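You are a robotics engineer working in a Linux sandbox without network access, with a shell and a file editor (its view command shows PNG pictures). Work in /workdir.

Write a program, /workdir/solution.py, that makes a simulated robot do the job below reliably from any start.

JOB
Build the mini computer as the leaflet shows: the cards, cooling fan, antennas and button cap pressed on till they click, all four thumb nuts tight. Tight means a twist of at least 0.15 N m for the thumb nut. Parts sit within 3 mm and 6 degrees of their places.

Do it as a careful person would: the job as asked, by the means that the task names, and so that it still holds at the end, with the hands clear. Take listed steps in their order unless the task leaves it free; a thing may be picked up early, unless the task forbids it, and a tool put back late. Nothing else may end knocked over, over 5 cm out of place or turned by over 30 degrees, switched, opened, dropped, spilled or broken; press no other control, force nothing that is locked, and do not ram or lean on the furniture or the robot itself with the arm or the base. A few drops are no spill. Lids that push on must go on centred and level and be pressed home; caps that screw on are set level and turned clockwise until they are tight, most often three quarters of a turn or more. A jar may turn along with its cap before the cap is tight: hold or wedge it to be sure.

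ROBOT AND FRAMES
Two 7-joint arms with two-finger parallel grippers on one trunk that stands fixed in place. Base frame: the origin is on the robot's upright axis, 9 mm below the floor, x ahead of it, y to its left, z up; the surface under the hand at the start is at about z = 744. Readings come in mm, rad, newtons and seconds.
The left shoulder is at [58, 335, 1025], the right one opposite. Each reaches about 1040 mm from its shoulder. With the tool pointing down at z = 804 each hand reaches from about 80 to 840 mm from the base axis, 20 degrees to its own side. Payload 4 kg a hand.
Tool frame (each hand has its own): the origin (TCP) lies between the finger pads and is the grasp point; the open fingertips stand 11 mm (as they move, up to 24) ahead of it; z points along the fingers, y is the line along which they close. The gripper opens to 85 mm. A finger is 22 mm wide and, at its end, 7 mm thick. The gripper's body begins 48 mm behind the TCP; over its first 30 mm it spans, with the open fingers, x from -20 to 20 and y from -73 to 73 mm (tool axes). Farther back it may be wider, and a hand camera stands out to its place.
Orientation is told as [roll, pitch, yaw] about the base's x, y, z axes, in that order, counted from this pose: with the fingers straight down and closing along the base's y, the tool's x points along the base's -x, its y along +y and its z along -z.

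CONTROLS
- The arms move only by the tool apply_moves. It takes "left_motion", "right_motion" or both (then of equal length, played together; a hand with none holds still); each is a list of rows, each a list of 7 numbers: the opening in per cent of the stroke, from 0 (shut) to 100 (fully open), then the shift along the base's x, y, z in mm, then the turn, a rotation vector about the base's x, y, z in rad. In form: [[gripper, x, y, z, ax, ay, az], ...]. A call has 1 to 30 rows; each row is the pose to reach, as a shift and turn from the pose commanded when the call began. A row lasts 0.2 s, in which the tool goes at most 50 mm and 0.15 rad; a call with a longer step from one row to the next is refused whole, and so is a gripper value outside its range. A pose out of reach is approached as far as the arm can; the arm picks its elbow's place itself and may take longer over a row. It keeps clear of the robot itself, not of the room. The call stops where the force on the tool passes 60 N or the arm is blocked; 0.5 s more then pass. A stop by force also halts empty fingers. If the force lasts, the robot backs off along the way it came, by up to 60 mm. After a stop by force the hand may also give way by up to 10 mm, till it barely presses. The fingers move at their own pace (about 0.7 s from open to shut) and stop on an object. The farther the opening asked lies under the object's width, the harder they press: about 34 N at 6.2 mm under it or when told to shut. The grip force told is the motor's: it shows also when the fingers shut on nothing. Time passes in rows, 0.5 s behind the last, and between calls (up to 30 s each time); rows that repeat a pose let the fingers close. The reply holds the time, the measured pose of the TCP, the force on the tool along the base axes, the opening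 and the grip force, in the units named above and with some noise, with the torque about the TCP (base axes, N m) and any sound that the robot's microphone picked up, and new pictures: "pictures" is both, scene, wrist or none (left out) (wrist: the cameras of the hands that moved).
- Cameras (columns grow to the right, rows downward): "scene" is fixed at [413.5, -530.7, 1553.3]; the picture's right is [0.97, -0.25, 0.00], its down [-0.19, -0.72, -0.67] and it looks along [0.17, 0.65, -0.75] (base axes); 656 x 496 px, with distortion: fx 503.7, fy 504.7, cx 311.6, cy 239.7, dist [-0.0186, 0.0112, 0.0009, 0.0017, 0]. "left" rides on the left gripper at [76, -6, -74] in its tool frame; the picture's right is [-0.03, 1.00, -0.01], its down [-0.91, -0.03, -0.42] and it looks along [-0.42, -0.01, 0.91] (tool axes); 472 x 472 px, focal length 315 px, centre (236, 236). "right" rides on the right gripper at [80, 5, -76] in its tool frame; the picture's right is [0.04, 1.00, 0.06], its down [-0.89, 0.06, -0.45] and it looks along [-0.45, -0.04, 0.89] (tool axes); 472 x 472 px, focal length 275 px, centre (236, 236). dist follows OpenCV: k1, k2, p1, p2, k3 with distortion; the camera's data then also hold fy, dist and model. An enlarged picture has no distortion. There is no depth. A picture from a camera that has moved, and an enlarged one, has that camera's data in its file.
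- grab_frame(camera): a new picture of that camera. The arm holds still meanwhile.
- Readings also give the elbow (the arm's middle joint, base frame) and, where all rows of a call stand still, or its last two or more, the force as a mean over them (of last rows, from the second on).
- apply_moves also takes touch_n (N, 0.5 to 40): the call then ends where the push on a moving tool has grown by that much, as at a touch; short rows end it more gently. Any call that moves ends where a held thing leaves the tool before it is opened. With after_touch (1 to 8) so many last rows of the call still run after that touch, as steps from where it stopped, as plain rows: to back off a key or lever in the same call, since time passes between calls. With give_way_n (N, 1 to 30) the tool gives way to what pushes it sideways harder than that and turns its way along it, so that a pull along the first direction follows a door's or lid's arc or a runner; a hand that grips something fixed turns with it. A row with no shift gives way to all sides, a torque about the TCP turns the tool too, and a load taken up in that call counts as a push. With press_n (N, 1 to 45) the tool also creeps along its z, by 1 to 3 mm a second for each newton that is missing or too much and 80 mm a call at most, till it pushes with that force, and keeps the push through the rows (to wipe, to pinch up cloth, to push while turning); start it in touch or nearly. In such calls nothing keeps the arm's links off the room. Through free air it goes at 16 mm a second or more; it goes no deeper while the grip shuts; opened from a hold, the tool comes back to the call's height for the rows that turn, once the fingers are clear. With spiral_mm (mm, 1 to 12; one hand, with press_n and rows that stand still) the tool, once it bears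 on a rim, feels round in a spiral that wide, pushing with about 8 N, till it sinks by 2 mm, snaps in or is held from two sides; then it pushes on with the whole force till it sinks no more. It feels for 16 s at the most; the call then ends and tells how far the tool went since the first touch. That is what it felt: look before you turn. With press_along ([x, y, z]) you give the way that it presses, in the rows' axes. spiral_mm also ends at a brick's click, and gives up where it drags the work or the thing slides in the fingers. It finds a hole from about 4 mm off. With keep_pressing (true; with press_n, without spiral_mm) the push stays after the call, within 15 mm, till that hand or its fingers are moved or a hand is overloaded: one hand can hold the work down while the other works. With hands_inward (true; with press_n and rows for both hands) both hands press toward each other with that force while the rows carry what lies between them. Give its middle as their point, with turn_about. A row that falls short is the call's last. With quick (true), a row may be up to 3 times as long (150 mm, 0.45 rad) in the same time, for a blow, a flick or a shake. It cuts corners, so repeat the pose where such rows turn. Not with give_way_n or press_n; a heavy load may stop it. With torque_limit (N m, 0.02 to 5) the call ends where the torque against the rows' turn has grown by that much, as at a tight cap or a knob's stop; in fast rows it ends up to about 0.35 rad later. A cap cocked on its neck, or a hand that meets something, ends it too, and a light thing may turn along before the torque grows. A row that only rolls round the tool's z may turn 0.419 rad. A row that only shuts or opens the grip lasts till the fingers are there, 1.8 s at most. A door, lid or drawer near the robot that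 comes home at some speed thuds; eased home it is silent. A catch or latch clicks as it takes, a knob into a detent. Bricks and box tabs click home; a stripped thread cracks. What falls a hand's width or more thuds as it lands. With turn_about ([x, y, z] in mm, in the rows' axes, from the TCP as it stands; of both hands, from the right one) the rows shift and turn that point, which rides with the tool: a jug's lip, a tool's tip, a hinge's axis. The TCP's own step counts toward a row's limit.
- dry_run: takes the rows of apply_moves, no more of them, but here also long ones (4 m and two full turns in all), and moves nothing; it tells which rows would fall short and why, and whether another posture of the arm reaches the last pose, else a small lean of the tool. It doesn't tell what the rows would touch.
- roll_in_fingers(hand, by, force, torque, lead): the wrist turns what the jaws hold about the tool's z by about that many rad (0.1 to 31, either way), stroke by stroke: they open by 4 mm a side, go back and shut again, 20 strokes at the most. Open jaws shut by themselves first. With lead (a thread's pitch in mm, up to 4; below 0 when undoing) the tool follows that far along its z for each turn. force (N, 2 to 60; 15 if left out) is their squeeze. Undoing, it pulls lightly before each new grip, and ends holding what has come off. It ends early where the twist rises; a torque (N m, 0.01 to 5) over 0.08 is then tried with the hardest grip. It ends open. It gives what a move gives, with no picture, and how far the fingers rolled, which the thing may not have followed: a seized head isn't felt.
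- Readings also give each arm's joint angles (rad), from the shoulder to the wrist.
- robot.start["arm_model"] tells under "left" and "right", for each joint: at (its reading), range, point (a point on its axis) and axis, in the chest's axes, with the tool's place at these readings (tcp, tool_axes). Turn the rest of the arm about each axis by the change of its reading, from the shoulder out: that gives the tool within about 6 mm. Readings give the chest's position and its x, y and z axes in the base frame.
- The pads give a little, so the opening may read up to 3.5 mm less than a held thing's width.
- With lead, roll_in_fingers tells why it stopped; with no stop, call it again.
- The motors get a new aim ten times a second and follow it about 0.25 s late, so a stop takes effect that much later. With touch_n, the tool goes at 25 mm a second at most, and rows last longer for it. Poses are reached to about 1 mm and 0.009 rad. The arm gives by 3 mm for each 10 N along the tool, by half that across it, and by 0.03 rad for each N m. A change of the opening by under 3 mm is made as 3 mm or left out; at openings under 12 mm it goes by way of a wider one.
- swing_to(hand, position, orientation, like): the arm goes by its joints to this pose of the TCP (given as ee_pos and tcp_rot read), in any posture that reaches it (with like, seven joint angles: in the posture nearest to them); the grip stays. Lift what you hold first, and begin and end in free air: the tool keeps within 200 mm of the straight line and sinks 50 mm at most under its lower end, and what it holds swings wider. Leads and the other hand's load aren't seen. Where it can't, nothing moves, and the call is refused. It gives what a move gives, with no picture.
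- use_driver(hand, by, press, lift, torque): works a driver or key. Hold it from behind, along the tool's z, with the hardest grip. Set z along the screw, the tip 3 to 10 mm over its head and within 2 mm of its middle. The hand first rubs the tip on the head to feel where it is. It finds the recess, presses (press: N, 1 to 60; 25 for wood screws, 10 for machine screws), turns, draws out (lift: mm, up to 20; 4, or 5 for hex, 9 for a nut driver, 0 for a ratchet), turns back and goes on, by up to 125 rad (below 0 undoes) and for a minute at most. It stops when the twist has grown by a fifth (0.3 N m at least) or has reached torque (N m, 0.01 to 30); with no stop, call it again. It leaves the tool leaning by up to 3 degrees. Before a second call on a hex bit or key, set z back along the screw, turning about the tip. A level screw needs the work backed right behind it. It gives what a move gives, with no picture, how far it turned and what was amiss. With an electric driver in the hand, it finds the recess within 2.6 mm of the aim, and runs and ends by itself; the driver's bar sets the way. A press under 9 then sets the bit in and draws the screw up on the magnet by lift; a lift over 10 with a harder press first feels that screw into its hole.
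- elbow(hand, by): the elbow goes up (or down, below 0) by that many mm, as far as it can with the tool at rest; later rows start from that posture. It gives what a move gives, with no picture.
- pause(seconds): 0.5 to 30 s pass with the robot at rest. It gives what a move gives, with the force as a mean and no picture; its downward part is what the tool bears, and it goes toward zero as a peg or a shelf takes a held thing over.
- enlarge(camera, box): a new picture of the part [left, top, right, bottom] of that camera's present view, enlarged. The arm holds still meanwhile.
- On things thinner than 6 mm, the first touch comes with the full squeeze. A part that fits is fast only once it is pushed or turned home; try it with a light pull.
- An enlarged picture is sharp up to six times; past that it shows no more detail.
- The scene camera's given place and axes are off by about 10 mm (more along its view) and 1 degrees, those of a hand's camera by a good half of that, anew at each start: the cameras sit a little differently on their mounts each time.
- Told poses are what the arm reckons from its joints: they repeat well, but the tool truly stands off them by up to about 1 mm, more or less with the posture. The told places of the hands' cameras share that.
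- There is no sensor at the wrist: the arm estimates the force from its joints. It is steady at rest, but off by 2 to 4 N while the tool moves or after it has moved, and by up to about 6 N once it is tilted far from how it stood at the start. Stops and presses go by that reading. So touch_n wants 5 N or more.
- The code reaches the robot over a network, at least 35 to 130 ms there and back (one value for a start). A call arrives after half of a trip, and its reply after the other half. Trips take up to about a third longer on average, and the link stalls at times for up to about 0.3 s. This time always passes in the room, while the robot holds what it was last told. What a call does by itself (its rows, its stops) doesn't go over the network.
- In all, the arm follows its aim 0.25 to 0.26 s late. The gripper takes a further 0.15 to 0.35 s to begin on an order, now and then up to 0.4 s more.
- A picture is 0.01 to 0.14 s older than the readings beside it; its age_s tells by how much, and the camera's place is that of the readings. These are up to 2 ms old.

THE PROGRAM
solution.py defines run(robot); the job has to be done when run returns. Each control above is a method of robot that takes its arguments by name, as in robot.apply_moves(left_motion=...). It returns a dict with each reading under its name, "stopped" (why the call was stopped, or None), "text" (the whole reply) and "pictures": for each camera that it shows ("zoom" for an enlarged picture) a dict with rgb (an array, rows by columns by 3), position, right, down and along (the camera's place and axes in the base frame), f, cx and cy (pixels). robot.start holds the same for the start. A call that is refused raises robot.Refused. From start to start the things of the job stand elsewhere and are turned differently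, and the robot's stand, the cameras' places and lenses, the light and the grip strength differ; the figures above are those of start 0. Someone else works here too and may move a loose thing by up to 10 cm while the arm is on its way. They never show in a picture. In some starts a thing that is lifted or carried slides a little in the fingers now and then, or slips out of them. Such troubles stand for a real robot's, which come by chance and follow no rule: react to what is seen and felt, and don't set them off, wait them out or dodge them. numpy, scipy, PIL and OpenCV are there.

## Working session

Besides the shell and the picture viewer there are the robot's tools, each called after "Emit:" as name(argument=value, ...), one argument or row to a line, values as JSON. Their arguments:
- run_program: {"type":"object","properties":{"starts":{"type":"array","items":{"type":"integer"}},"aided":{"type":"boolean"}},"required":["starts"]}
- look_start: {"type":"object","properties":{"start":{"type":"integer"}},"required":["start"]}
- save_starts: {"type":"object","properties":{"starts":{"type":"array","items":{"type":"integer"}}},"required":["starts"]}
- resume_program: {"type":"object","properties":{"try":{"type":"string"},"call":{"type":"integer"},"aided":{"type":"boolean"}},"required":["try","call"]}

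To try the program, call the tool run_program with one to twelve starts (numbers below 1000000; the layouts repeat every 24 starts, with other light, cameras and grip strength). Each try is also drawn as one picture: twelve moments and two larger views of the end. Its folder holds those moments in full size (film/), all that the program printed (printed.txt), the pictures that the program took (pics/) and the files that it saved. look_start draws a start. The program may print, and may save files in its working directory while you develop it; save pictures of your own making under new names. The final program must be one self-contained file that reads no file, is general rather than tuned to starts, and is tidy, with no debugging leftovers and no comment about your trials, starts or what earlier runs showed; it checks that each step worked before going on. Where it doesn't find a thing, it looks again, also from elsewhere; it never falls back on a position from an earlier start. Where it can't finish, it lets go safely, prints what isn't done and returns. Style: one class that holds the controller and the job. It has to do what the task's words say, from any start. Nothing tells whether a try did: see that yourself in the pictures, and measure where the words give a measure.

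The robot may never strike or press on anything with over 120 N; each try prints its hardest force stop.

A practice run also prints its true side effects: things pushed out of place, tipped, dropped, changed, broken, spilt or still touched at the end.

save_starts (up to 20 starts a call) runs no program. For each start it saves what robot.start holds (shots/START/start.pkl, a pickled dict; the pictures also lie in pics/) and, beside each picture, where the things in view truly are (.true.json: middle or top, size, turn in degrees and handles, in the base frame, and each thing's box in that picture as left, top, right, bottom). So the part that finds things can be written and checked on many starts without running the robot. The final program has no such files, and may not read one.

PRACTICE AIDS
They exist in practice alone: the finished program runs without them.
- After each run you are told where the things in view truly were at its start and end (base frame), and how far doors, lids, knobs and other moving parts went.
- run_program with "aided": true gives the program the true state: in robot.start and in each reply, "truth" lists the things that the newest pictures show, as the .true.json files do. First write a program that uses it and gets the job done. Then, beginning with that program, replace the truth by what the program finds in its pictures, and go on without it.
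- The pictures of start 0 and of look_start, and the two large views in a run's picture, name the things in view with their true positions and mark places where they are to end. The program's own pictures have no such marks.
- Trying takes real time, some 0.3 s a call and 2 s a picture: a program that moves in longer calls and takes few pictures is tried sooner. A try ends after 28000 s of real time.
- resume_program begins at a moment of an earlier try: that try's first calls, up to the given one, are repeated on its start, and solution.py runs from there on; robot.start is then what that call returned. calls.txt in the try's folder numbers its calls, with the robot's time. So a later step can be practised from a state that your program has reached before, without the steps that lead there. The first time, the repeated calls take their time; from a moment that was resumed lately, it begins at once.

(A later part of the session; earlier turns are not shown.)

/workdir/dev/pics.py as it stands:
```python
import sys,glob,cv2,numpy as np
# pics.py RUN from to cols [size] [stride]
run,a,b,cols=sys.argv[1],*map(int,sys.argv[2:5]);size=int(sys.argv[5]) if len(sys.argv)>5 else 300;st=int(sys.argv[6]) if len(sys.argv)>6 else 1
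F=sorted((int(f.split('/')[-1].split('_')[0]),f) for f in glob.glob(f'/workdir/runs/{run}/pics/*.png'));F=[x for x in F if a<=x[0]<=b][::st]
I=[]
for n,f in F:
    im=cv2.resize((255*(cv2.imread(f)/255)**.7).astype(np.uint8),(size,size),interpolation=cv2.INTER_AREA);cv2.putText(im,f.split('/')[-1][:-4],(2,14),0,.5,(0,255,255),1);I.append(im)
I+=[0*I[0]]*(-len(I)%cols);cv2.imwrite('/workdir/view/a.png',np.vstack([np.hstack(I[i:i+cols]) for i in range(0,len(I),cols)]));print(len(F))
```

```bash
cd /workdir; cat src/e_control.py | sed -n 1,140p
```

```text
# ---------------------------------------------------------------- the controller and the job

class ComputerBuilder:
    """Holds the robot, what is known of the table, and the steps of the leaflet.

    A step that goes wrong raises RuntimeError; the job then tidies up and tries that step again."""

    def __init__(self, robot):
        self.robot = robot
        self.reading = robot.start
        self.arm = {hand: arm_model(robot.start, hand) for hand in HANDS}
        self.shoulder, self.mount, self.focal = {}, {}, {}
        for hand in HANDS:
            picture = robot.start["pictures"][hand]
            self.shoulder[hand] = self.arm[hand].points[1]
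            self.mount[hand] = inv(self.tool(hand)) @ self.told_place(picture)
            self.focal[hand] = picture["f"]
        self.side = robot.start["pictures"]["left"]["rgb"].shape[0]
        self.correction = {hand: np.eye(4) for hand in HANDS}  # from the told camera frame to the true one
        self.opening = {hand: WIDE_OPEN for hand in HANDS}
        self.held = {hand: None for hand in HANDS}  # each hand's grasp: the part, its pose in the hand, its width
        self.helping = None  # the hand that stays by the work while the other one moves
        self.things = []  # all that stands in the room, without what the hands hold
        self.rest = {"left": tool_pose((400, 330, 1040), PI), "right": tool_pose((350, -560, 1040), PI - 0.5)}
        self.table = None
        self.table_z, self.scale = 736.0, 0.97
        self.lost = []  # parts that aren't where they were last seen
        self.clicks = 0
        self.attempt = 0  # how often the present step has gone wrong
        self.pushing = {hand: False for hand in HANDS}

    # ------------------------------------------------------------ moving

    def call(self, control, **arguments):
        try:
            reply = getattr(self.robot, control)(**arguments)
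        except self.robot.Refused as refusal:
            raise RuntimeError(f"{control} was refused: {refusal}") from refusal
        if "left_ee_pos" in reply:
            self.reading = reply
        sounds = " ".join(line for line in reply["text"].split("\n") if line.startswith("heard"))
        self.clicks += "snap" in sounds
        if "pop" in sounds:  # a push fit has come apart: those within the hands' reach have to be checked again
            for part in self.things:
                if part.fixed and part.seat.fixing == "click" and middle(part)[2] > self.topmost_plate().pose[2, 3]:
                    part.fixed = False
        self.trace(control, arguments, reply)  #DEV
        return reply

    def tool(self, hand):
        axes = Rotation.from_euler("xyz", self.reading[hand + "_tcp_rot"]).as_matrix()
        return frame(self.reading[hand + "_ee_pos"], axes @ FINGERS_DOWN)

    def width(self, hand):
        return self.reading[hand + "_grip_width"]

    def way(self, hand, goals, pace):
        """Poses that lead from the tool through the goals, turning the way round that the wrist allows."""
        here, poses = self.tool(hand), []
        yaw, lean = yaw_and_lean(here)
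        about = posture(self.shoulder[hand], here).azimuth + PI - HANDS[hand] * self.reading[hand + "_joint angles"][6]
        yaw = about + wrap(yaw - about)
        for goal in goals:
            goal_yaw, goal_lean = yaw_and_lean(goal)
            stand = posture(self.shoulder[hand], goal)
            about = yaw if norm(goal - here) < 60 and abs(wrap(goal_yaw - yaw)) < 0.3 else stand.azimuth + PI - stand.roll
            goal_yaw = about + wrap(goal_yaw - about)
            count = int(np.ceil(max(norm(goal[:3, 3] - here[:3, 3]) / pace, 0.5,
                                    np.hypot(goal_yaw - yaw, 1.3 * norm(goal_lean - lean)) / min(0.13, pace / 200))))
            for t in np.arange(1, count + 1) / count:
                pose = tool_pose(here[:3, 3] + t * (goal - here)[:3, 3], yaw + t * (goal_yaw - yaw),
                                 lean + t * (goal_lean - lean))
                poses.append(pulled_in(self.shoulder[hand], pose, STRETCH + 3))
            here, yaw, lean = goal, goal_yaw, goal_lean
        return poses

    def follow(self, hand, poses, **options):
        """Runs through the poses.  Returns why the robot stopped early, or None."""
        if "press_n" not in options:
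            self.ease(hand)
        origin = self.tool(hand)
        for first in range(0, len(poses), 24):
            rows = [[float(np.clip(self.opening[hand] / WIDE_OPEN * 100, 0, 100)),
                     *(pose - origin)[:3, 3].tolist(), *turn_of(pose @ inv(origin)).tolist()]
                    for pose in poses[first:first + 24]]
            stopped = self.call("apply_moves", **{hand + "_motion": rows}, **options)["stopped"]
            if stopped:
                return stopped
            origin = poses[first + len(rows) - 1]
        return None

    def press(self, hand, force, poses=None, **options):
        stopped = self.follow(hand, poses or [self.tool(hand)] * 7, press_n=force, press_along=[0, 0, -1], **options)
        self.pushing[hand] = min(force, norm(self.reading[hand + "_force"])) > 4
        return stopped

    def ease(self, hand):
        """Ends a press, after which the arm would go on aiming far under the surface."""
        if self.pushing[hand]:
            self.press(hand, 3, give_way_n=1.5)

    def move(self, hand, *goals, pace=45.0):
        stopped = self.follow(hand, self.way(hand, [goal for goal in goals for _ in range(2)] + [goals[-1]] * 2, pace))
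        if stopped:
            raise RuntimeError(stopped)

    def feel(self, hand, goal, pace=2.0, along=-Z):
        """Goes to a pose on the line that leads to it along a direction; tells whether the tool met something."""
        length = (goal - self.tool(hand))[:3, 3] @ along
        line = [moved(goal, -rest * along) for rest in np.linspace(length, 0, 2 + int(abs(length) / pace))]
        touched = bool(self.follow(hand, self.way(hand, line[:1], 8)[:-1] + line, touch_n=7))
        if not touched and not self.is_at(hand, goal, 8):
            raise RuntimeError("the arm falls short")
        return touched

    def is_at(self, hand, goal, within=5):
        return norm((self.tool(hand) - goal)[:3, 3]) < within and norm(turn_of(self.tool(hand) @ inv(goal))) < 0.05

    def grip(self, hand, opening):
        if abs(opening - self.opening[hand]) > 0.5:
            self.ease(hand)
            self.opening[hand] = opening
            self.follow(hand, [self.tool(hand)] * 2)

    def is_holding(self, grasp):
        """Whether the fingers press on something of the grasp's width."""
        return (max(grasp.width - 4, grasp.width / 2.5) < self.width(grasp.hand) < grasp.width + 3.5
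                and self.reading[grasp.hand + "_finger_force"] > 5)

    def carried(self, hand, tool):
        """What the hand holds, as it lies when the tool is at that pose."""
        return posed(self.held[hand].part, tool @ self.held[hand].in_hand)

    def balls(self, hand):
        load = part_balls(self.carried(hand, np.eye(4))) if self.held[hand] else np.empty((0, 4))
        return np.r_[hand_balls(self.width(hand)), load]

    def arm_balls(self, hand, tool, balls):
        """Balls that ride on the tool, and more that fill the forearm, in the base frame."""
```

```bash
cd /workdir; cat dev/lg.sh; for r in 026_start19 026_start21 026_start22 026_start23 027_start14 027_start15 027_start22 029_start246 034_start267 034_start273 034_start275 034_start276 034_start280; do echo "== $r"; f=runs/$r/log.txt; [ -f $f ] && grep -E "touch|press|spiral|TROUBLE" $f | grep -v apply_moves | grep -B11 "go into its seat" | head -24 | cut -c1-110; done | head -190
```

```text
#!/bin/bash
# lg.sh RUN from to [width] : terse log
awk -v a=$2 -v b=$3 '{n=substr($1,2)+0; if(n>=a&&n<=b)print}' /workdir/runs/$1/log.txt | sed 's/hardest press of base, trunk or arm so far: [0-9]* N\( | \)\?//' | sed 's/stops so far: [0-9]*\(, the hardest at [0-9]* N\)\?\( | \)\?//' | grep -v '] [a-z_]* $\|apply_moves stopped in row [0-9]* (\w* hand): TOUCH\|lookout\|doubt\|stops so far: [0-9]*\(, the hardest at [0-9]* N\)\?$' | sed 's/(\([0-9.]*\))/\1/g; s/\.0\([],]\)/\1/g' | cut -c1-${4:-170}
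== 026_start19
[81 v30] touch [ 0.12 -0.83 -0.12] [0.2, -1.4, 0.3]
[102 v35] TROUBLE dropped
[133 v46] touch [ 0.34  0.13 -3.15] [-1.1, -0.6, 0.2]
[154 v52] TROUBLE dropped
[189 v63] touch [0.34 0.34 1.19] [-0.9, -1.7, 2.2]
[190 v63] press 22 [455.7  24.2 790.8] [-2.1, -2.7, 21.8]
[235 v74] touch [-0.09  0.36  1.47] [0.0, 0.1, 2.0]
[236 v74] press 22 [469.8   5.8 792.7] [-1.5, -0.9, 21.0]
[257 v79] touch [-0.05  0.22  3.76] [-0.6, 0.6, 2.3]
[258 v79] spiral [ 1.75 -1.18  3.56] [0.6, 2.5, 6.7]
[258 v79] TROUBLE the network card doesn't go into its seat
== 026_start21
[92 v33] touch [ 0.21 -0.94 44.41] [0.5, -0.2, -2.0]
[93 v33] spiral [-1.19 -1.04 -1.09] [-0.2, -1.0, 6.4]
[119 v40] touch [ 0.25 -0.28 -2.28] [-1.4, -0.7, 0.5]
[143 v48] touch [0.28 0.45 0.27] [-1.2, -2.5, 2.4]
[162 v53] touch [ 0.33  0.59 -0.22] [-0.9, 0.4, 1.7]
[163 v53] press 22 [ 641.5 -120.6  799.4] [-3.1, -2.8, 22.8]
[180 v56] TROUBLE dropped
[251 v77] touch [ 0.84 -0.07  3.78] [-0.4, -2.1, 1.4]
[252 v77] spiral [ 0.94 -1.87  3.78] [0.0, -1.5, 7.3]
[252 v77] TROUBLE the network card doesn't go into its seat
== 026_start22
[315 v97] press 35 [650.8  -1.9 782. ] [-1.0, -1.7, 34.3]
[335 v102] touch [0.7  0.15 0.53] [0.1, -1.3, 4.9]
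[336 v102] press 22 [593.7 -43.6 784.2] [-0.2, -0.7, 20.6]
[337 v102] press 35 [593.7 -43.6 783.1] [-1.6, -1.6, 33.8]
[357 v107] touch [-0.12 -0.25 -0.41] [0.2, -0.4, 1.9]
[383 v116] touch [ 0.32 -0.29  1.49] [-1.4, 1.5, 7.1]
[384 v116] press 22 [600.8   3.2 794.2] [-3.9, 2.3, 21.6]
[385 v116] press 35 [600.5   3.2 793.1] [-2.6, 1.9, 33.0]
[408 v122] touch [ 0.07 -0.08 -0.81] [0.6, -1.4, 4.3]
[433 v131] touch [ 0.77  0.34 42.87] [0.2, -0.5, 0.3]
[434 v131] spiral [-1.23  1.04 23.07] [2.5, -1.2, -0.3]
[434 v131] TROUBLE the spacer doesn't go into its seat
== 026_start23
[300 v93] touch [ 0.61 -0.09  1.  ] [-1.9, -0.4, 5.6]
[319 v98] touch [-0.5  -0.26 -0.33] [-1.3, 0.3, 4.9]
[345 v107] touch [0.28 0.84 1.07] [-0.3, -0.7, 5.9]
[346 v107] press 22 [613.5  78.2 813.1] [-1.5, -1.9, 21.4]
[347 v107] press 35 [613.5  77.8 812.1] [-1.3, -0.9, 33.9]
[368 v113] touch [ 0.6   0.15 -0.13] [-2.1, -0.3, 4.1]
[394 v122] touch [-0.14  0.6  -0.57] [-1.9, 0.0, 3.8]
[419 v131] touch [ 0.26 -0.41 -0.16] [-3.5, -0.1, 4.6]
[446 v140] touch [0.38 0.15 0.03] [-1.8, -0.8, 7.5]
[472 v149] touch [ 0.86 -0.41 14.15] [-0.5, -0.8, -1.5]
[473 v149] spiral [ 0.46 -0.01 13.45] [-3.1, 0.7, 11.4]
[473 v149] TROUBLE the top plate doesn't go into its seat
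== 027_start14
[286 v80] TROUBLE dropped
[319 v92] touch [ 0.08  0.17 -0.81] [-1.5, -1.3, 4.4]
[320 v92] press 22 [627.9 110.  797.3] [-1.9, -0.1, 22.0]
[321 v92] press 35 [628.9 109.7 796.9] [-2.8, 0.1, 34.4]
[322 v92] press 41 [628.8 109.8 796.7] [-3.1, 0.6, 40.5]
[323 v92] press 45 [628.6 109.9 796.5] [-2.7, 0.8, 43.7]
[324 v92] spiral [ 1.38 -1.33 -1.61] [-0.6, -3.4, 7.8]
[325 v92] press 22 [628.  109.5 796.4] [-1.5, -1.7, 21.5]
[326 v92] press 35 [628.3 109.3 796.4] [-4.2, 0.0, 35.2]
[327 v92] press 41 [628.3 109.3 796.3] [-2.7, -0.1, 39.7]
[328 v92] press 45 [628.2 109.4 796.3] [-2.2, -0.5, 43.3]
[328 v92] TROUBLE the cooling fan doesn't go into its seat
[337 v95] touch [ 0.14  0.14 -1.23] [-0.7, -2.1, 3.9]
[338 v95] press 22 [624.8 110.5 796. ] [-0.8, -1.1, 21.0]
[339 v95] press 35 [624.8 110.5 795.8] [-2.7, -0.8, 34.6]
[340 v95] press 41 [624.7 110.5 795.6] [-2.1, -0.6, 40.0]
[341 v95] press 45 [624.6 110.6 795.5] [-1.5, -1.0, 43.8]
[342 v95] spiral [ 5.14  0.24 -1.53] [-1.8, 2.4, 7.4]
[343 v95] press 22 [630.3 109.  795.5] [-3.4, 1.8, 22.1]
[344 v95] press 35 [631.3 108.6 795.4] [-2.2, 1.4, 35.2]
[345 v95] press 41 [631.2 108.7 795.4] [-2.1, 1.3, 40.4]
[346 v95] press 45 [631.1 108.7 795.3] [-1.9, 0.8, 44.4]
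[346 v95] TROUBLE the cooling fan doesn't go into its seat
[371 v102] touch [-0.18 -0.37 -1.47] [-2.1, -1.6, 5.2]
== 027_start15
[455 v171] TROUBLE the computer isn't where it was
[462 v173] touch [-1.02  0.07 -2.6 ] [0.4, 0.2, 0.3]
[463 v173] press 22 [536.6   7.2 795.6] [-1.0, 1.6, 21.9]
[464 v173] press 35 [537.    7.2 795.5] [-2.5, 3.4, 33.7]
[465 v173] press 41 [536.9   7.2 795.5] [-1.3, 2.2, 41.9]
[466 v173] press 45 [536.9   7.3 795.4] [-0.8, 1.5, 43.8]
[467 v173] spiral [ 0.88 -4.53 -4.2 ] [2.4, -0.5, 5.4]
[468 v173] press 22 [536.6   4.1 795.7] [2.7, 0.8, 20.0]
[469 v173] press 35 [538.6   2.6 795.4] [-1.2, -0.1, 35.5]
[470 v173] press 41 [539.5   2.3 795.3] [0.7, -0.1, 41.0]
[471 v173] press 45 [539.4   2.3 795.3] [-0.4, 0.7, 44.5]
[471 v173] TROUBLE the memory stick doesn't go into its seat
[479 v175] touch [-0.42  0.05 -2.72] [-0.9, -1.2, 0.3]
[480 v175] press 22 [548.    8.7 795.4] [0.2, 0.4, 23.6]
[481 v175] press 35 [550.    7.1 795.5] [-5.0, 0.4, 34.6]
[482 v175] press 41 [550.7   7.  795.3] [-2.8, 0.5, 40.8]
[483 v175] press 45 [550.8   7.2 795.2] [0.9, 1.0, 43.2]
[484 v175] spiral [10.38 -4.15 -4.52] [-0.4, 1.0, 7.2]
[485 v175] press 22 [555.3   3.9 795. ] [0.6, -0.6, 21.2]
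[486 v175] press 35 [556.3   3.9 794.7] [-1.2, 1.2, 33.6]
[487 v175] press 41 [556.7   4.1 794.7] [-0.9, 1.5, 39.1]
[488 v175] press 45 [557.    4.5 794.7] [-1.7, 2.3, 43.5]
[488 v175] TROUBLE the memory stick doesn't go into its seat
[512 v181] touch [-0.17 -0.2  -2.48] [-0.7, -0.9, 0.5]
== 027_start22
[514 v153] TROUBLE the fingers missed the thumb nut
[519 v155] TROUBLE the thumb nut isn't where it was
[550 v165] TROUBLE the thumb nut has slipped out
[584 v177] touch [-0.01  0.06 -1.54] [0.4, 0.1, 1.3]
[624 v186] touch [-0.25 -0.12 -1.37] [1.3, 0.2, 2.0]
[662 v195] touch [0.54 0.17 3.59] [0.3, -0.7, -1.0]
[663 v195] spiral [-7.46  4.47 -1.71] [3.4, -3.7, 8.7]
[674 v195] TROUBLE the fingers met something beside the thumb nut
[760 v213] TROUBLE stopped in row 13 (left hand): the held thing left the tool; the commanded pose is now the 
[814 v229] touch [ 0.46 -0.08  5.31] [0.0, -0.6, 2.9]
[815 v229] spiral [-1.94 -2.48  5.41] [2.5, -2.2, 9.6]
[815 v229] TROUBLE the thumb nut doesn't go into its seat
[824 v232] touch [-0.03 -0.69  4.91] [-0.3, -0.2, 2.6]
[825 v232] spiral [-5.83  2.81 -1.49] [0.1, -0.7, 1.5]
[859 v238] TROUBLE the button cap has slipped out
[891 v249] touch [ 0.2  -0.11  7.5 ] [0.1, 2.3, 1.6]
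[892 v249] spiral [ 0.4  -2.11  7.7 ] [2.9, 2.8, 9.8]
[892 v249] TROUBLE the button cap doesn't go into its seat
[900 v251] touch [ 0.56 -0.69  7.04] [-0.4, 0.0, 3.1]
[901 v251] spiral [ 9.36 -4.49  0.64] [-1.4, -1.1, 2.2]
[902 v251] press 22 [650.1  42.6 819. ] [-3.2, -1.0, 21.5]
[903 v251] press 35 [650.9  42.1 818.8] [-3.3, -0.7, 34.5]
[904 v251] press 41 [651.4  41.8 818.8] [-3.1, -0.5, 40.2]
[905 v251] press 45 [651.8  41.4 818.9] [-3.6, -0.1, 45.0]
== 029_start246
== 034_start267
[63 v24] TROUBLE the button cap has slipped out
[94 v33] TROUBLE dropped
[165 v52] touch [0.68 0.13 0.98] [-1.8, 1.7, 4.2]
[166 v52] press 22 [886.3 270.9 762.3] [-5.2, 1.7, 20.9]
[184 v55] TROUBLE dropped
[220 v66] touch [ 0.9  -0.08  7.53] [0.9, 0.3, -0.1]
[221 v66] spiral [ 2.5  -1.58 -0.17] [2.5, 1.1, 7.4]
[222 v66] press 22 [813.2 346.3 788.1] [-0.1, 1.2, 20.2]
[224 v66] spiral [ 3.5  -3.58 -0.37] [1.6, -1.1, 7.5]
[225 v66] press 22 [815.  344.7 787.9] [-2.5, -0.4, 20.2]
[226 v66] TROUBLE the antenna doesn't go into its seat
== 034_start273
[70 v26] TROUBLE dropped
[106 v38] TROUBLE dropped
[177 v57] touch [ 0.22 -0.23 -0.81] [1.7, 0.7, 1.3]
[178 v57] press 22 [821.7 240.9 772.2] [-1.3, 0.7, 20.1]
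[196 v60] TROUBLE dropped
[248 v75] touch [ 0.11 -0.15 -2.55] [0.2, -1.0, 1.7]
[249 v75] press 22 [903.7 166.7 807.6] [-4.8, 1.4, 21.3]
[251 v75] spiral [  3.51  -3.45 -13.15] [0.1, -0.8, 1.8]
[252 v75] press 22 [906.9 162.4 797.9] [-2.4, -0.6, 20.8]
[253 v75] TROUBLE the antenna doesn't go into its seat
== 034_start275
[135 v43] TROUBLE dropped
[167 v54] touch [ 0.17 -0.06  0.37] [-1.1, 0.4, 0.2]
[183 v57] TROUBLE the antenna has slipped out
[216 v68] touch [-0.03  0.49  1.06] [-0.8, -0.2, 5.1]
[217 v68] press 22 [592.6 272.6 798.6] [-2.8, -1.9, 20.1]
[238 v73] touch [ 0.07 -0.02 -3.17] [-2.0, -0.4, 0.7]
[239 v73] press 22 [596.5 198.6 807.3] [-4.0, -3.7, 18.3]
[240 v73] press 35 [596.3 198.  807.2] [-4.1, -3.8, 33.4]
[242 v73] spiral [  1.57   0.18 -23.17] [-0.7, -0.5, 0.5]
[243 v73] press 22 [597.6 198.9 797.4] [-1.5, -3.6, 19.2]
[244 v73] press 35 [596.1 198.7 796.9] [-2.5, -3.6, 34.6]
[245 v73] TROUBLE the antenna doesn't go into its seat
== 034_start276
[98 v34] TROUBLE dropped
[130 v45] touch [ 0.4  -0.27  0.97] [0.5, 0.5, 2.9]
[131 v45] press 22 [711.4 143.6 773.5] [2.9, 1.0, 19.2]
[132 v45] press 35 [711.1 143.2 770.8] [1.3, 3.8, 33.7]
[156 v50] touch [-0.04 -0.11 -3.25] [0.1, 3.7, 1.0]
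[157 v50] press 22 [799.8 222.3 768.9] [3.6, 3.5, 4.0]
[158 v50] press 35 [801.8 223.6 767.8] [-2.8, 3.9, 32.8]
[160 v50] spiral [  3.46   7.39 -44.75] [0.3, 1.9, 10.9]
[161 v50] press 22 [802.8 231.2 764.9] [0.3, 1.6, 21.7]
[162 v50] press 35 [802.8 231.9 764.3] [-2.7, 3.3, 36.4]
[163 v50] press 41 [802.6 231.9 764.3] [-1.4, 3.1, 39.3]
[164 v50] TROUBLE the antenna doesn't go into its seat
[177 v55] TROUBLE the computer isn't where it was
[185 v57] touch [ 0.05 -0.27 -2.15] [-0.4, 2.5, 0.7]
[186 v57] press 22 [813.4 122.2 776.1] [-0.9, 3.9, 9.8]
[187 v57] press 35 [816.7 120.1 767.6] [-2.1, 6.4, 31.1]
[189 v57] spiral [  5.65  -0.27 -42.15] [-1.8, -0.6, 6.3]
[190 v57] press 22 [818.5 122.8 767.1] [-1.2, 4.3, 23.2]
[191 v57] press 35 [818.1 122.6 766.8] [-0.1, 4.3, 33.8]
[192 v57] TROUBLE the antenna doesn't go into its seat
== 034_start280
[71 v26] TROUBLE dropped
[134 v43] TROUBLE dropped
[168 v54] touch [ 0.2  -0.91  2.13] [-3.6, 2.2, 8.0]
[169 v54] press 22 [862.2 197.9 775. ] [-4.0, 2.2, 21.0]
[171 v54] spiral [ 2.7  -3.51  0.13] [2.3, 3.4, 8.2]
[172 v54] press 22 [864.6 195.3 772.9] [-2.0, 3.8, 20.4]
[173 v54] TROUBLE the button cap doesn't go into its seat
```

```bash
cd /workdir; grep -n "\.fixed\|\.seat\b" src/[b-g]*.py | cut -c1-190; grep -n "def lose" -A14 src/f_survey.py; grep -n "def check_hold" -A32 src/g_handle.py; grep -n "def let_go" -A18 src/g_handle.py; grep -n "^def thing" -A6 src/*.py; cat dev/m_slips.py; cat dev/sub.py
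```

```text
src/e_control.py:46:                if part.fixed and part.seat.fixing == "click" and middle(part)[2] > self.topmost_plate().pose[2, 3]:
src/e_control.py:47:                    part.fixed = False
src/f_survey.py:209:            return part.seat if carrier.seat else not part.seat and self.ground(middle(part)) > self.table_z
src/f_survey.py:227:        for carrier in self.all("tray") + [part for part in self.things if part.seat and part.kind in PLATES][-1:]:
src/f_survey.py:230:        for part in [part for part in self.things if part.kind in HOLDS and not part.seat]:
src/f_survey.py:261:        if all(part.seat for part in self.all(kind)):
src/f_survey.py:263:        parts = [part for part in self.all(kind) if not part.seat]
src/g_handle.py:172:        on_work = clearance(part_balls(part), [other for other in self.things if other.seat]) < 3
185:    def lose(self, part):
186-        self.things = self.beside(part)
187-        self.lost.append(part)
188-
189-    def look_round(self, point, half=None, count=3):
190-        """Pictures from several sides: of the table round a point, or close-ups that show `half` mm round it."""
191-        hand = min(HANDS, key=lambda hand: norm(point - self.shoulder[hand]) + 200 * bool(self.held[hand]))
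192-        views, heights = [], (point[2] + 200, point[2] + 280) if half else (self.table_z + 340, self.table_z + 420)
193-        if not self.held[hand]:
194-            self.grip(hand, WIDE_OPEN)
195-        for height, angle in product(heights, (1.6, -1.6, 0, PI, 0.8, -0.8, 2.4, -2.4)):
196-            eye = point * (1, 1, 0) + turn((heading(self.shoulder[hand] - point) + angle) * Z) @ (115, 0, height)
197-            tool = self.aimed(hand, point, eye, 0)
198-            is_new = all(norm((self.imagined(hand, tool).pose - view.pose)[:2, 3]) > 60 for view in views)
199-            if len(views) < count and is_new and self.is_lookout(hand, tool):
176:    def check_hold(self, hand):
177-        """Measures how the part lies in the fingers, in which it may have slid down or swivelled."""
178-        grasp, part = self.held[hand], self.carried(hand, self.tool(hand))
179-        view = self.picture(hand, middle(part), radius(part) + 18)
180-        if not self.is_holding(grasp):
181-            raise RuntimeError(f"the {part.kind} has slipped out")
182-        if part.kind == "base plate":
183-            return
184-        down, closing = way_in(view.tool), view.tool[:3, 1]
185-        axes = np.array([down, np.cross(closing, down), closing])
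186-        seen = fit([view], part, (.1, 1.5, .5, .01, .01, .02) if part.kind in PLATES else (1, 0, .5, 0, 0, 0), 2, axes=axes)
187-        if grasp.width > 6:  # a card that is seen edge-on doesn't show how deep it sits
188-            slid = search([view], part, 12, 1.5, 0.3, axes=axes * [[1], [0.2], [1]])
189-            slid = fit([view], slid, (2, .1, .5, .02, .02, .05), 2, axes=axes)
190-            if slid.quality > max(seen.quality + 0.2, 0.6):
191-                self.log("SLID", apart(slid, part), seen.quality)  #DEV
192-                seen = slid
193-        self.log("hold", part.kind, axes @ (middle(seen) - middle(part)), (axes @ turn_of(seen.pose @ inv(part.pose)) * 57.3)[2], seen.quality, "w", self.width(hand))  #DEV
194-        if seen.quality > 0.45:
195-            grasp.in_hand = inv(view.tool) @ seen.pose
196-
197-    def release(self, hand):
198-        """Opens the fingers until they press on nothing.  Returns what they held."""
199-        grasp = self.held[hand]
200-        opening = max(grasp.width, self.width(hand) - 1) + RELEASE
201-        for wider in (0, 5, 10):
202-            self.grip(hand, opening + wider)
203-            if self.reading[hand + "_finger_force"] < 1.5:
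204-                break
205-        self.held[hand] = None
206-        return grasp.part
207-
208-    def let_go(self, hand, pose):
208:    def let_go(self, hand, pose):
209-        """Lets go of a part that now rests at the pose, and lifts the fingers clear of it."""
210-        part = self.release(hand)
211-        part.pose = righted(posed(part, pose))
212-        self.things.append(part)
213-        self.rise(hand, max(top(part) + 40, self.table_z + 125) - self.tool(hand)[2, 3], 20)
214-
215-    def set_down(self, hand, goal):
216-        """Rests what the hand holds on the table."""
217-        self.travel(hand, moved(goal @ inv(self.held[hand].in_hand), 25 * Z))
218-        self.check_hold(hand)
219-        self.feel(hand, moved(goal @ inv(self.held[hand].in_hand), -1 * Z), 3)
220-        self.let_go(hand, moved(goal, (self.table_z - bottom(posed(self.held[hand].part, goal))) * Z))
221-
222-    def put_aside(self, hand):
223-        place = self.resting_place([self.held[hand]], self.clearing(None))
224-        if not place:
225-            raise RuntimeError(f"there is no place to set the {self.held[hand].part.kind} down")
226-        self.log("aside", place.pose[:3, 3], place.pose[:3, 2], *yaw_and_lean(place.pose @ inv(place.grasp.in_hand)))  #DEV
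src/b_shapes.py:153:def thing(kind, pose, scale):
src/b_shapes.py-154-    return Record(kind=kind, shape=SHAPES[kind], pose=pose, scale=scale, seat=None, fixed=False, balked=())
src/b_shapes.py-155-
src/b_shapes.py-156-
src/b_shapes.py-157-def posed(part, pose, **more):
src/b_shapes.py-158-    return Record(**{**vars(part), "pose": pose, **more})
src/b_shapes.py-159-
def run(robot):
    b=ComputerBuilder(robot);devmode(b,robot.start['left_ee_pos']);b.build()
def _p(f): return '/workdir/src/'+f+('' if f.endswith('.py') else '.py')
def sub(f,a,b,n=1):
    f=_p(f); s=open(f).read(); assert a in s,(f,a); open(f,'w').write(s.replace(a,b,n))
def swap(f,start,end,new):
    f=_p(f); s=open(f).read(); a=s.index(start); b=s.index(end,a+1) if end else len(s); open(f,'w').write(s[:a]+new+s[b:])
```

```bash
cd /workdir; for s in 483 485 489 492; do echo == $s; cut -c1-200 runs/035_start$s/printed.txt; grep -n -B1 roll runs/035_start$s/calls.txt | awk '/roll/{printf "%s(%.0f) ", $1, $2-t} {t=$2}' | sed 's/[0-9]*://g'; echo; done; grep -h "FORCE\|force on the tool" runs/02[5-9]*/log.txt runs/03[0-4]*/log.txt 2>/dev/null | cut -c1-220 | head -20
```

```text
== 483
Setback: the thumb nut isn't on its seat.
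Setback: neither hand can take the thumb nut.
Setback: stopped in row 5 (left hand): the held thing left the tool; the commanded pose is now the measured one.
The computer is built.
418(63) 419(72) 420(59) 459(63) 460(72) 461(28) 499(63) 500(72) 501(66) 542(3) 680(62) 681(73) 682(28) 
== 485
The computer is built.
407(64) 408(72) 409(66) 449(64) 450(73) 451(60) 452(49) 489(63) 490(72) 491(60) 492(39) 530(64) 531(74) 532(71) 533(32) 
== 489
Setback: the thumb nut doesn't get tight.
Setback: the computer isn't where it was.
Setback: the computer isn't where it was.
Setback: the thumb nut isn't where it was.
Setback: the antenna isn't where it was.
The computer is built.
408(63) 409(72) 410(55) 429(50) 455(34) 482(12) 544(62) 545(71) 546(75) 587(62) 588(72) 589(75) 647(63) 648(71) 649(74) 
== 492
Setback: the fingers met something beside the main board.
Setback: the main board isn't where it was.
Setback: the thumb nut doesn't get tight.
Setback: stopped in row 12 (right hand): the held thing left the tool; the commanded pose is now the measured one.
The computer is built.
451(63) 452(73) 453(90) 493(63) 494(60) 495(60) 496(26) 535(64) 536(77) 537(86) 557(15) 595(64) 596(72) 597(61) 598(22) 
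[169 v55] apply_moves stops so far: 1, the hardest at 60 N | stopped in row 3 (right hand): the force on the tool passed its limit at 60 N (the readings are from after the stop); the commanded pose is now the measured on
[233 v72] apply_moves stops so far: 1, the hardest at 60 N | stopped in row 3 (right hand): the force on the tool passed its limit at 60 N (the readings are from after the stop); the commanded pose is now the measured on
[170 v53] apply_moves stops so far: 1, the hardest at 61 N | stopped in row 3 (right hand): the force on the tool passed its limit at 61 N (the readings are from after the stop); the commanded pose is now the measured on
[335 v94] apply_moves stops so far: 5, the hardest at 60 N | stopped in row 3 (left hand): the force on the tool passed its limit at 60 N (the readings are from after the stop); the commanded pose is now the measured one
[726 v242] apply_moves stops so far: 1, the hardest at 60 N | stopped in row 1 (right hand): the force on the tool passed its limit at 60 N (the readings are from after the stop); the commanded pose is now the measured o
```

```bash
cd /workdir; grep -n "^def crown" -A6 src/*.py; grep -n "^def touching" -A6 src/*.py; grep -n '"antenna"\|"cooling fan"\|"button cap"\|def card' -A2 src/b_shapes.py | cut -c1-200 | head -40; cat src/y_dev.py | head -50; grep -h "fingertips" runs/0[123]*/log.txt | wc -l
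```

```text
src/b_shapes.py:187:def crown(shape):
src/b_shapes.py-188-    """The height of a model on its upright axis."""
src/b_shapes.py-189-    return (shape.centres + shape.halves)[(abs(shape.centres) < shape.halves)[:, :2].all(1), 2].max()
src/b_shapes.py-190-
src/b_shapes.py-191-
src/b_shapes.py-192-def apart(part, same):
src/b_shapes.py-193-    """How far apart two poses of a part are, at its farthest corner."""
src/d_arm.py:211:def touching(point, axes):
src/d_arm.py-212-    """The tool's pose at which the lowest edge of the shut fingertips is on a point."""
src/d_arm.py-213-    tips = np.array([(10 * i, 6 * j, tip_ahead(0)) for i, j in SIGNS]) @ axes.T
src/d_arm.py-214-    return frame(point - tips[tips[:, 2] < tips[:, 2].min() + 0.8].mean(0), axes)
src/d_arm.py-215-
src/d_arm.py-216-
src/d_arm.py-217-def attitudes(grasp):
32:def card(paint, length):
33-    return [block("green", 0, 0, 1.6, length, 0, 30), block(paint, 0, 0, 4.8, length - 4.1, 9, 31.2, 0.4),
34-            *(block("brass", x, 0, 0, length - 2, 0.6, 5.3) for x in (-0.9, 0.9)),
--
65:    "cooling fan": [block("dark", 0, 0, 49.8, 49.8, 0, 12)]
66-    + [rod("dark", 20 * i, 20 * j, 4.65, 12.1, 12.1) for i, j in SIGNS],
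67-    "spacer": [rod("dark", 0, 0, 14, 0, 46)] + [rod("dark", 0, 0, 7, z, z) for z in (-0.1, 46.1)],
--
69:    "antenna": [rod("dark", 0, 0, 12.1, 0, 27, 0.4), rod("dark", 0, 0, 9, 32, 50, form="shaft"),
70-                rod("dark", 0, 0, 8.3, 50, 68, form="shaft"), rod("dark", 0, 0, 7.65, 68, 80.3, 2.2)],
71:    "button cap": [rod("green", 0, 0, 17.9, 0, 11.8, 0.6), rod("dark", 0, 0, 6.6, -0.1, -0.1)],
72-    "tray": [block("dark", 0, 0, 260, 154, 0, TRAY_HEIGHT, 1)]
73-    + [block(None, *holder, TRAY_HEIGHT, 15.5) for holder in TRAY_HOLDERS]
--
84:         "network card": 2, "heat sink": 4, "cooling fan": 4, "tray": 2}
85:STOCK = {"main board": 1, "top plate": 1, "base plate": 1, "tray": 1, "heat sink": 1, "cooling fan": 1,
86:         "memory stick": 2, "storage card": 1, "network card": 1, "processor": 1, "spacer": 4, "antenna": 2,
87:         "thumb nut": 4, "button cap": 1}
88-CARDS = ("memory stick", "storage card", "network card")
89-PLATES = ("base plate", "main board", "top plate")
--
93:MARKED_FACES = {"cooling fan": (12, 14, 0.16), "button cap": (0, 4.5, 0.32)}
94-
95-
    def trace(self, control, arguments, reply):  #DEV
        self.calls = getattr(self, "calls", 0) + 1  #DEV
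        self.truth = reply.get("truth")  #DEV
        extra = [l for l in reply["text"].split("\n") if not l.startswith(("t:", "left_", "right_", "chest", "taken", "left joints", "right joints")) and "times; it" not in l]  #DEV
        hand = "left" if "left_motion" in arguments or arguments.get("hand") == "left" or arguments.get("camera") == "left" else "right"  #DEV
        if control == "pause": hand = getattr(self, "last_hand", hand)  #DEV
        self.last_hand = hand  #DEV
        r = self.reading  #DEV
        with open("trace.txt", "a") as f:  #DEV
            print(self.calls, control, hand, {k: (len(v) if "motion" in k else v) for k, v in arguments.items()}, "t", r["t"], r[hand + "_ee_pos"], r[hand + "_tcp_rot"], "F", r[hand + "_force"], "T", r[hand + "_torque"], "w", r[hand + "_grip_width"], r[hand + "_finger_force"], "q", r[hand + "_joint angles"], r[hand + "_elbow"], extra or "", file=f)  #DEV
        if extra and control != "elbow": self.log(control, " | ".join(extra).replace("the force on the tool changed by as much as was asked", "TOUCH").replace("; the commanded pose now lies on the row's line, as far along as the tool got", ""))  #DEV
    def log(self, *words):  #DEV
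        with open("log.txt", "a") as f, np.printoptions(precision=2, suppress=True, linewidth=200):  #DEV
            print(f"[{getattr(self, 'calls', 0)} v{getattr(self, 'nview', 0) - 1}]", *(round(float(w), 2) if isinstance(w, (float, np.floating)) else str(w).replace("np.float64", "").replace("array", "") for w in words), file=f)  #DEV
    def keep(self, view):  #DEV
        import pickle  #DEV
        view.number = getattr(self, "nview", 0); self.nview = view.number + 1  #DEV
        with open("views.pkl", "ab") as f:  #DEV
            pickle.dump({**vars(view), "cache": {}, "rgb": cv2.imencode(".png", view.rgb)[1], "call": self.calls, "truth": getattr(self, "truth", None), "held": [(t.part.kind, t.in_hand, t.part.scale) for t in [self.held[view.hand]] if t], "width": self.width(view.hand), "things": [(t.kind, t.pose, t.scale) for t in self.things]}, f)  #DEV
    def snapshot(self, name):  #DEV
        import pickle  #DEV
        d = {k: v for k, v in vars(self).items() if k not in ("robot", "reading")}  #DEV
        for t in [*self.things, self.table]: vars(t).pop("edge", None)  #DEV
        pickle.dump(d, open(f"state_{self.calls:04d}.pkl", "wb")); self.log("=====", name)  #DEV
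    def restore(self, text):  #DEV
        import pickle, base64, zlib  #DEV
        vars(self).update(pickle.loads(zlib.decompress(base64.b64decode(text)))); self.nview = 0  #DEV
236
```

```bash
cd /workdir; for f in $(grep -l "passed its limit" runs/02[5-9]*/log.txt runs/03[0-4]*/log.txt); do echo == $f; n=$(grep "passed its limit" $f | head -1 | sed 's/\[\([0-9]*\).*/\1/'); awk -v n=$n '$1>=n-2 && $1<=n' ${f%log.txt}trace.txt | cut -c1-230; done; grep -h "stops so far: [1-9]" runs/02[5-9]*/log.txt runs/03[0-4]*/log.txt | head -0; for f in runs/02[3-9]*/trace.txt; do grep -m1 "stops so far: [1-9]" $f | cut -c1-150 | sed "s|^|$f |"; done | head -20
```

```text
== runs/025_start1/log.txt
167 apply_moves right {'right_motion': 7, 'press_n': 22, 'press_along': [0, 0, -1], 'give_way_n': 2} t 361.9 [532.7, -148.8, 787.0] [0.007, 0.0, -1.688] F [-2.8, -0.7, 20.8] T [-0.27, -0.19, -0.22] w 4.8 49.0 q [0.164, 0.801, -0.3
168 apply_moves right {'right_motion': 7, 'press_n': 35, 'press_along': [0, 0, -1], 'give_way_n': 2} t 363.9 [532.6, -149.0, 785.8] [0.012, 0.002, -1.688] F [-2.9, -1.2, 34.8] T [-0.2, -0.09, -0.12] w 4.8 48.8 q [0.164, 0.799, -0.
169 apply_moves right {'right_motion': 7, 'press_n': 3, 'press_along': [0, 0, -1], 'give_way_n': 1.5} t 365.1 [529.7, -150.5, 777.8] [-0.002, -0.001, -1.688] F [-1.0, -0.1, 0.7] T [0.14, -0.26, -0.16] w 9.9 0.1 q [0.162, 0.815, -0
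== runs/025_start13/log.txt
231 apply_moves right {'right_motion': 7, 'press_n': 22, 'press_along': [0, 0, -1], 'give_way_n': 2} t 492.5 [549.4, -170.8, 787.3] [0.003, -0.004, 2.676] F [-1.5, 0.3, 20.3] T [-0.26, 0.02, -0.36] w 4.4 79.9 q [0.361, 0.785, 0.08
232 apply_moves right {'right_motion': 7, 'press_n': 35, 'press_along': [0, 0, -1], 'give_way_n': 2} t 494.5 [548.9, -170.7, 786.3] [-0.002, 0.002, 2.676] F [-2.1, 0.9, 34.2] T [-0.33, 0.1, -0.34] w 4.4 79.4 q [0.361, 0.782, 0.082
233 apply_moves right {'right_motion': 7, 'press_n': 3, 'press_along': [0, 0, -1], 'give_way_n': 1.5} t 495.7 [544.1, -171.9, 776.8] [0.014, -0.009, 2.676] F [0.1, 2.1, 1.3] T [-0.25, -0.19, -0.22] w 10.0 0.1 q [0.367, 0.799, 0.08
== runs/025_start14/log.txt
168 apply_moves right {'right_motion': 7, 'press_n': 22, 'press_along': [0, 0, -1], 'give_way_n': 2} t 357.2 [618.1, 177.9, 789.3] [-0.002, 0.168, -2.588] F [-0.1, -1.8, 20.6] T [0.02, 0.21, 0.06] w 4.9 70.6 q [0.742, 1.237, -0.03
169 apply_moves right {'right_motion': 7, 'press_n': 35, 'press_along': [0, 0, -1], 'give_way_n': 2} t 359.3 [619.3, 178.9, 788.6] [0.0, 0.166, -2.59] F [-1.7, -2.9, 34.7] T [-0.21, 0.28, 0.04] w 4.9 70.5 q [0.744, 1.248, -0.03, 0
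170 apply_moves right {'right_motion': 7, 'press_n': 3, 'press_along': [0, 0, -1], 'give_way_n': 1.5} t 360.4 [614.0, 175.0, 773.9] [0.003, 0.14, -2.59] F [-1.1, 1.1, 3.6] T [-0.37, 0.02, 0.08] w 8.0 56.1 q [0.744, 1.265, -0.03, 0
== runs/025_start6/log.txt
333 apply_moves left {'left_motion': 7, 'press_n': 22, 'press_along': [0, 0, -1], 'give_way_n': 2} t 685.1 [730.6, 33.3, 783.9] [-0.014, 0.159, 1.733] F [-2.5, 0.4, 20.7] T [-0.18, -0.11, 0.16] w 4.8 40.8 q [0.33, 1.248, -0.129, 0
334 apply_moves left {'left_motion': 7, 'press_n': 35, 'press_along': [0, 0, -1], 'give_way_n': 2} t 687.1 [733.4, 32.1, 783.0] [-0.025, 0.169, 1.731] F [-4.0, 2.2, 35.0] T [-0.24, -0.09, 0.16] w 4.8 41.3 q [0.326, 1.246, -0.133, 
335 apply_moves left {'left_motion': 7, 'press_n': 45, 'press_along': [0, 0, -1], 'give_way_n': 2} t 688.3 [735.1, 31.5, 779.5] [-0.028, 0.175, 1.731] F [-2.3, 1.4, 2.0] T [-0.16, -0.26, 0.16] w 4.8 41.1 q [0.325, 1.246, -0.136, 0
== runs/027_start8/log.txt
724 apply_moves right {'right_motion': 4, 'touch_n': 7} t 1927.7 [400.6, -0.1, 760.6] [-0.016, 0.001, -2.367] F [-0.9, -1.8, 2.9] T [0.15, -0.05, -0.22] w 50.4 0.1 q [0.785, 0.768, 0.047, 1.761, -0.084, 0.613, 0.091] [270.0, -126.
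725 apply_moves right {'right_motion': 5, 'touch_n': 7} t 1929.3 [400.3, 0.5, 753.3] [-0.019, 0.011, -2.358] F [-1.4, -1.5, 2.3] T [0.11, -0.17, 0.04] w 50.4 0.2 q [0.782, 0.78, 0.038, 1.77, -0.084, 0.583, 0.101] [273.7, -125.0, 1
726 apply_moves right {'right_motion': 2} t 1930.5 [402.2, 1.2, 759.3] [-0.021, 0.011, -2.358] F [-2.5, -0.4, 4.5] T [0.01, -0.05, -0.11] w 30.5 0.2 q [0.777, 0.77, 0.038, 1.763, -0.084, 0.602, 0.103] [273.0, -127.9, 1326.9] ['sto
runs/023_start5/trace.txt 642 apply_moves right {'right_motion': 6, 'press_n': 45, 'press_along': [0, 0, -1], 'give_way_n': 2} t 2113.0 [689.4, -73.7, 851.9] [-0.004, 0.171, 2.
runs/025_start1/trace.txt 169 apply_moves right {'right_motion': 7, 'press_n': 3, 'press_along': [0, 0, -1], 'give_way_n': 1.5} t 365.1 [529.7, -150.5, 777.8] [-0.002, -0.001, 
runs/025_start13/trace.txt 233 apply_moves right {'right_motion': 7, 'press_n': 3, 'press_along': [0, 0, -1], 'give_way_n': 1.5} t 495.7 [544.1, -171.9, 776.8] [0.014, -0.009, 2
runs/025_start14/trace.txt 170 apply_moves right {'right_motion': 7, 'press_n': 3, 'press_along': [0, 0, -1], 'give_way_n': 1.5} t 360.4 [614.0, 175.0, 773.9] [0.003, 0.14, -2.5
runs/025_start6/trace.txt 286 apply_moves right {'right_motion': 7, 'press_n': 45, 'press_along': [0, 0, -1], 'give_way_n': 2} t 576.9 [697.0, 15.8, 786.4] [0.061, -0.009, -1.4
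runs/025_start8/trace.txt 791 apply_moves right {'right_motion': 7, 'press_n': 45, 'press_along': [0, 0, -1], 'give_way_n': 2} t 1206.9 [710.0, -24.1, 791.9] [0.04, 0.339, -1.5
runs/026_start20/trace.txt 192 apply_moves left {'left_motion': 17} t 433.4 [414.0, 300.1, 866.2] [0.557, 0.208, 3.035] F [-0.7, 0.1, -0.1] T [0.2, -0.04, -0.11] w 85.2 0.0 q [-
runs/027_start8/trace.txt 726 apply_moves right {'right_motion': 2} t 1930.5 [402.2, 1.2, 759.3] [-0.021, 0.011, -2.358] F [-2.5, -0.4, 4.5] T [0.01, -0.05, -0.11] w 30.5 0.2 q
```

```bash
cd /workdir; python3 dev/pics.py 035_start489 385 530 7 260; sed -n 400,490p runs/035_start489/calls.txt | awk '{printf "%s %s %s; ", $1,$2,substr($4,1,4)}'
```

```text
32
400 710.3 appl; 401 712.1 elbo; 402 715.0 appl; 403 717.0 appl; 404 718.5 appl; 405 721.9 appl; 406 723.3 appl; 407 724.6 appl; 408 787.9 roll; 409 860.1 roll; 410 914.7 roll; 411 916.8 appl; 412 918.8 appl; 413 920.7 appl; 414 925.9 appl; 415 928.7 appl; 416 928.8 enla; 417 930.5 appl; 418 930.6 enla; 419 930.6 grab; 420 932.4 appl; 421 936.3 appl; 422 941.4 appl; 423 944.4 appl; 424 946.4 appl; 425 947.4 appl; 426 951.1 appl; 427 952.4 appl; 428 953.9 appl; 429 1004.1 roll; 430 1006.2 appl; 431 1008.2 appl; 432 1010.1 appl; 433 1015.3 appl; 434 1017.9 appl; 435 1017.9 enla; 436 1019.7 appl; 437 1019.8 enla; 438 1019.8 grab; 439 1021.9 appl; 440 1025.5 appl; 441 1028.9 appl; 442 1029.0 grab; 443 1031.8 appl; 444 1031.8 grab; 445 1034.2 appl; 446 1034.2 grab; 447 1038.3 appl; 448 1041.5 appl; 449 1044.5 appl; 450 1046.5 appl; 451 1047.4 appl; 452 1050.8 appl; 453 1052.2 appl; 454 1053.5 appl; 455 1087.0 roll; 456 1089.1 appl; 457 1091.1 appl; 458 1093.0 appl; 459 1096.2 appl; 460 1100.0 appl; 461 1100.0 enla; 462 1101.8 appl; 463 1101.9 enla; 464 1101.9 grab; 465 1104.0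 appl; 466 1107.0 appl; 467 1110.2 appl; 468 1110.2 grab; 469 1113.0 appl; 470 1113.1 grab; 471 1115.5 appl; 472 1115.5 grab; 473 1118.1 appl; 474 1123.5 appl; 475 1125.6 appl; 476 1128.8 appl; 477 1130.7 appl; 478 1131.6 appl; 479 1136.0 appl; 480 1137.4 appl; 481 1138.9 appl; 482 1150.7 roll; 483 1152.9 appl; 484 1154.9 appl; 485 1156.8 appl; 486 1162.2 appl; 487 1163.8 appl; 488 1163.8 enla; 489 1165.6 appl; 490 1165.6 enla; 
```

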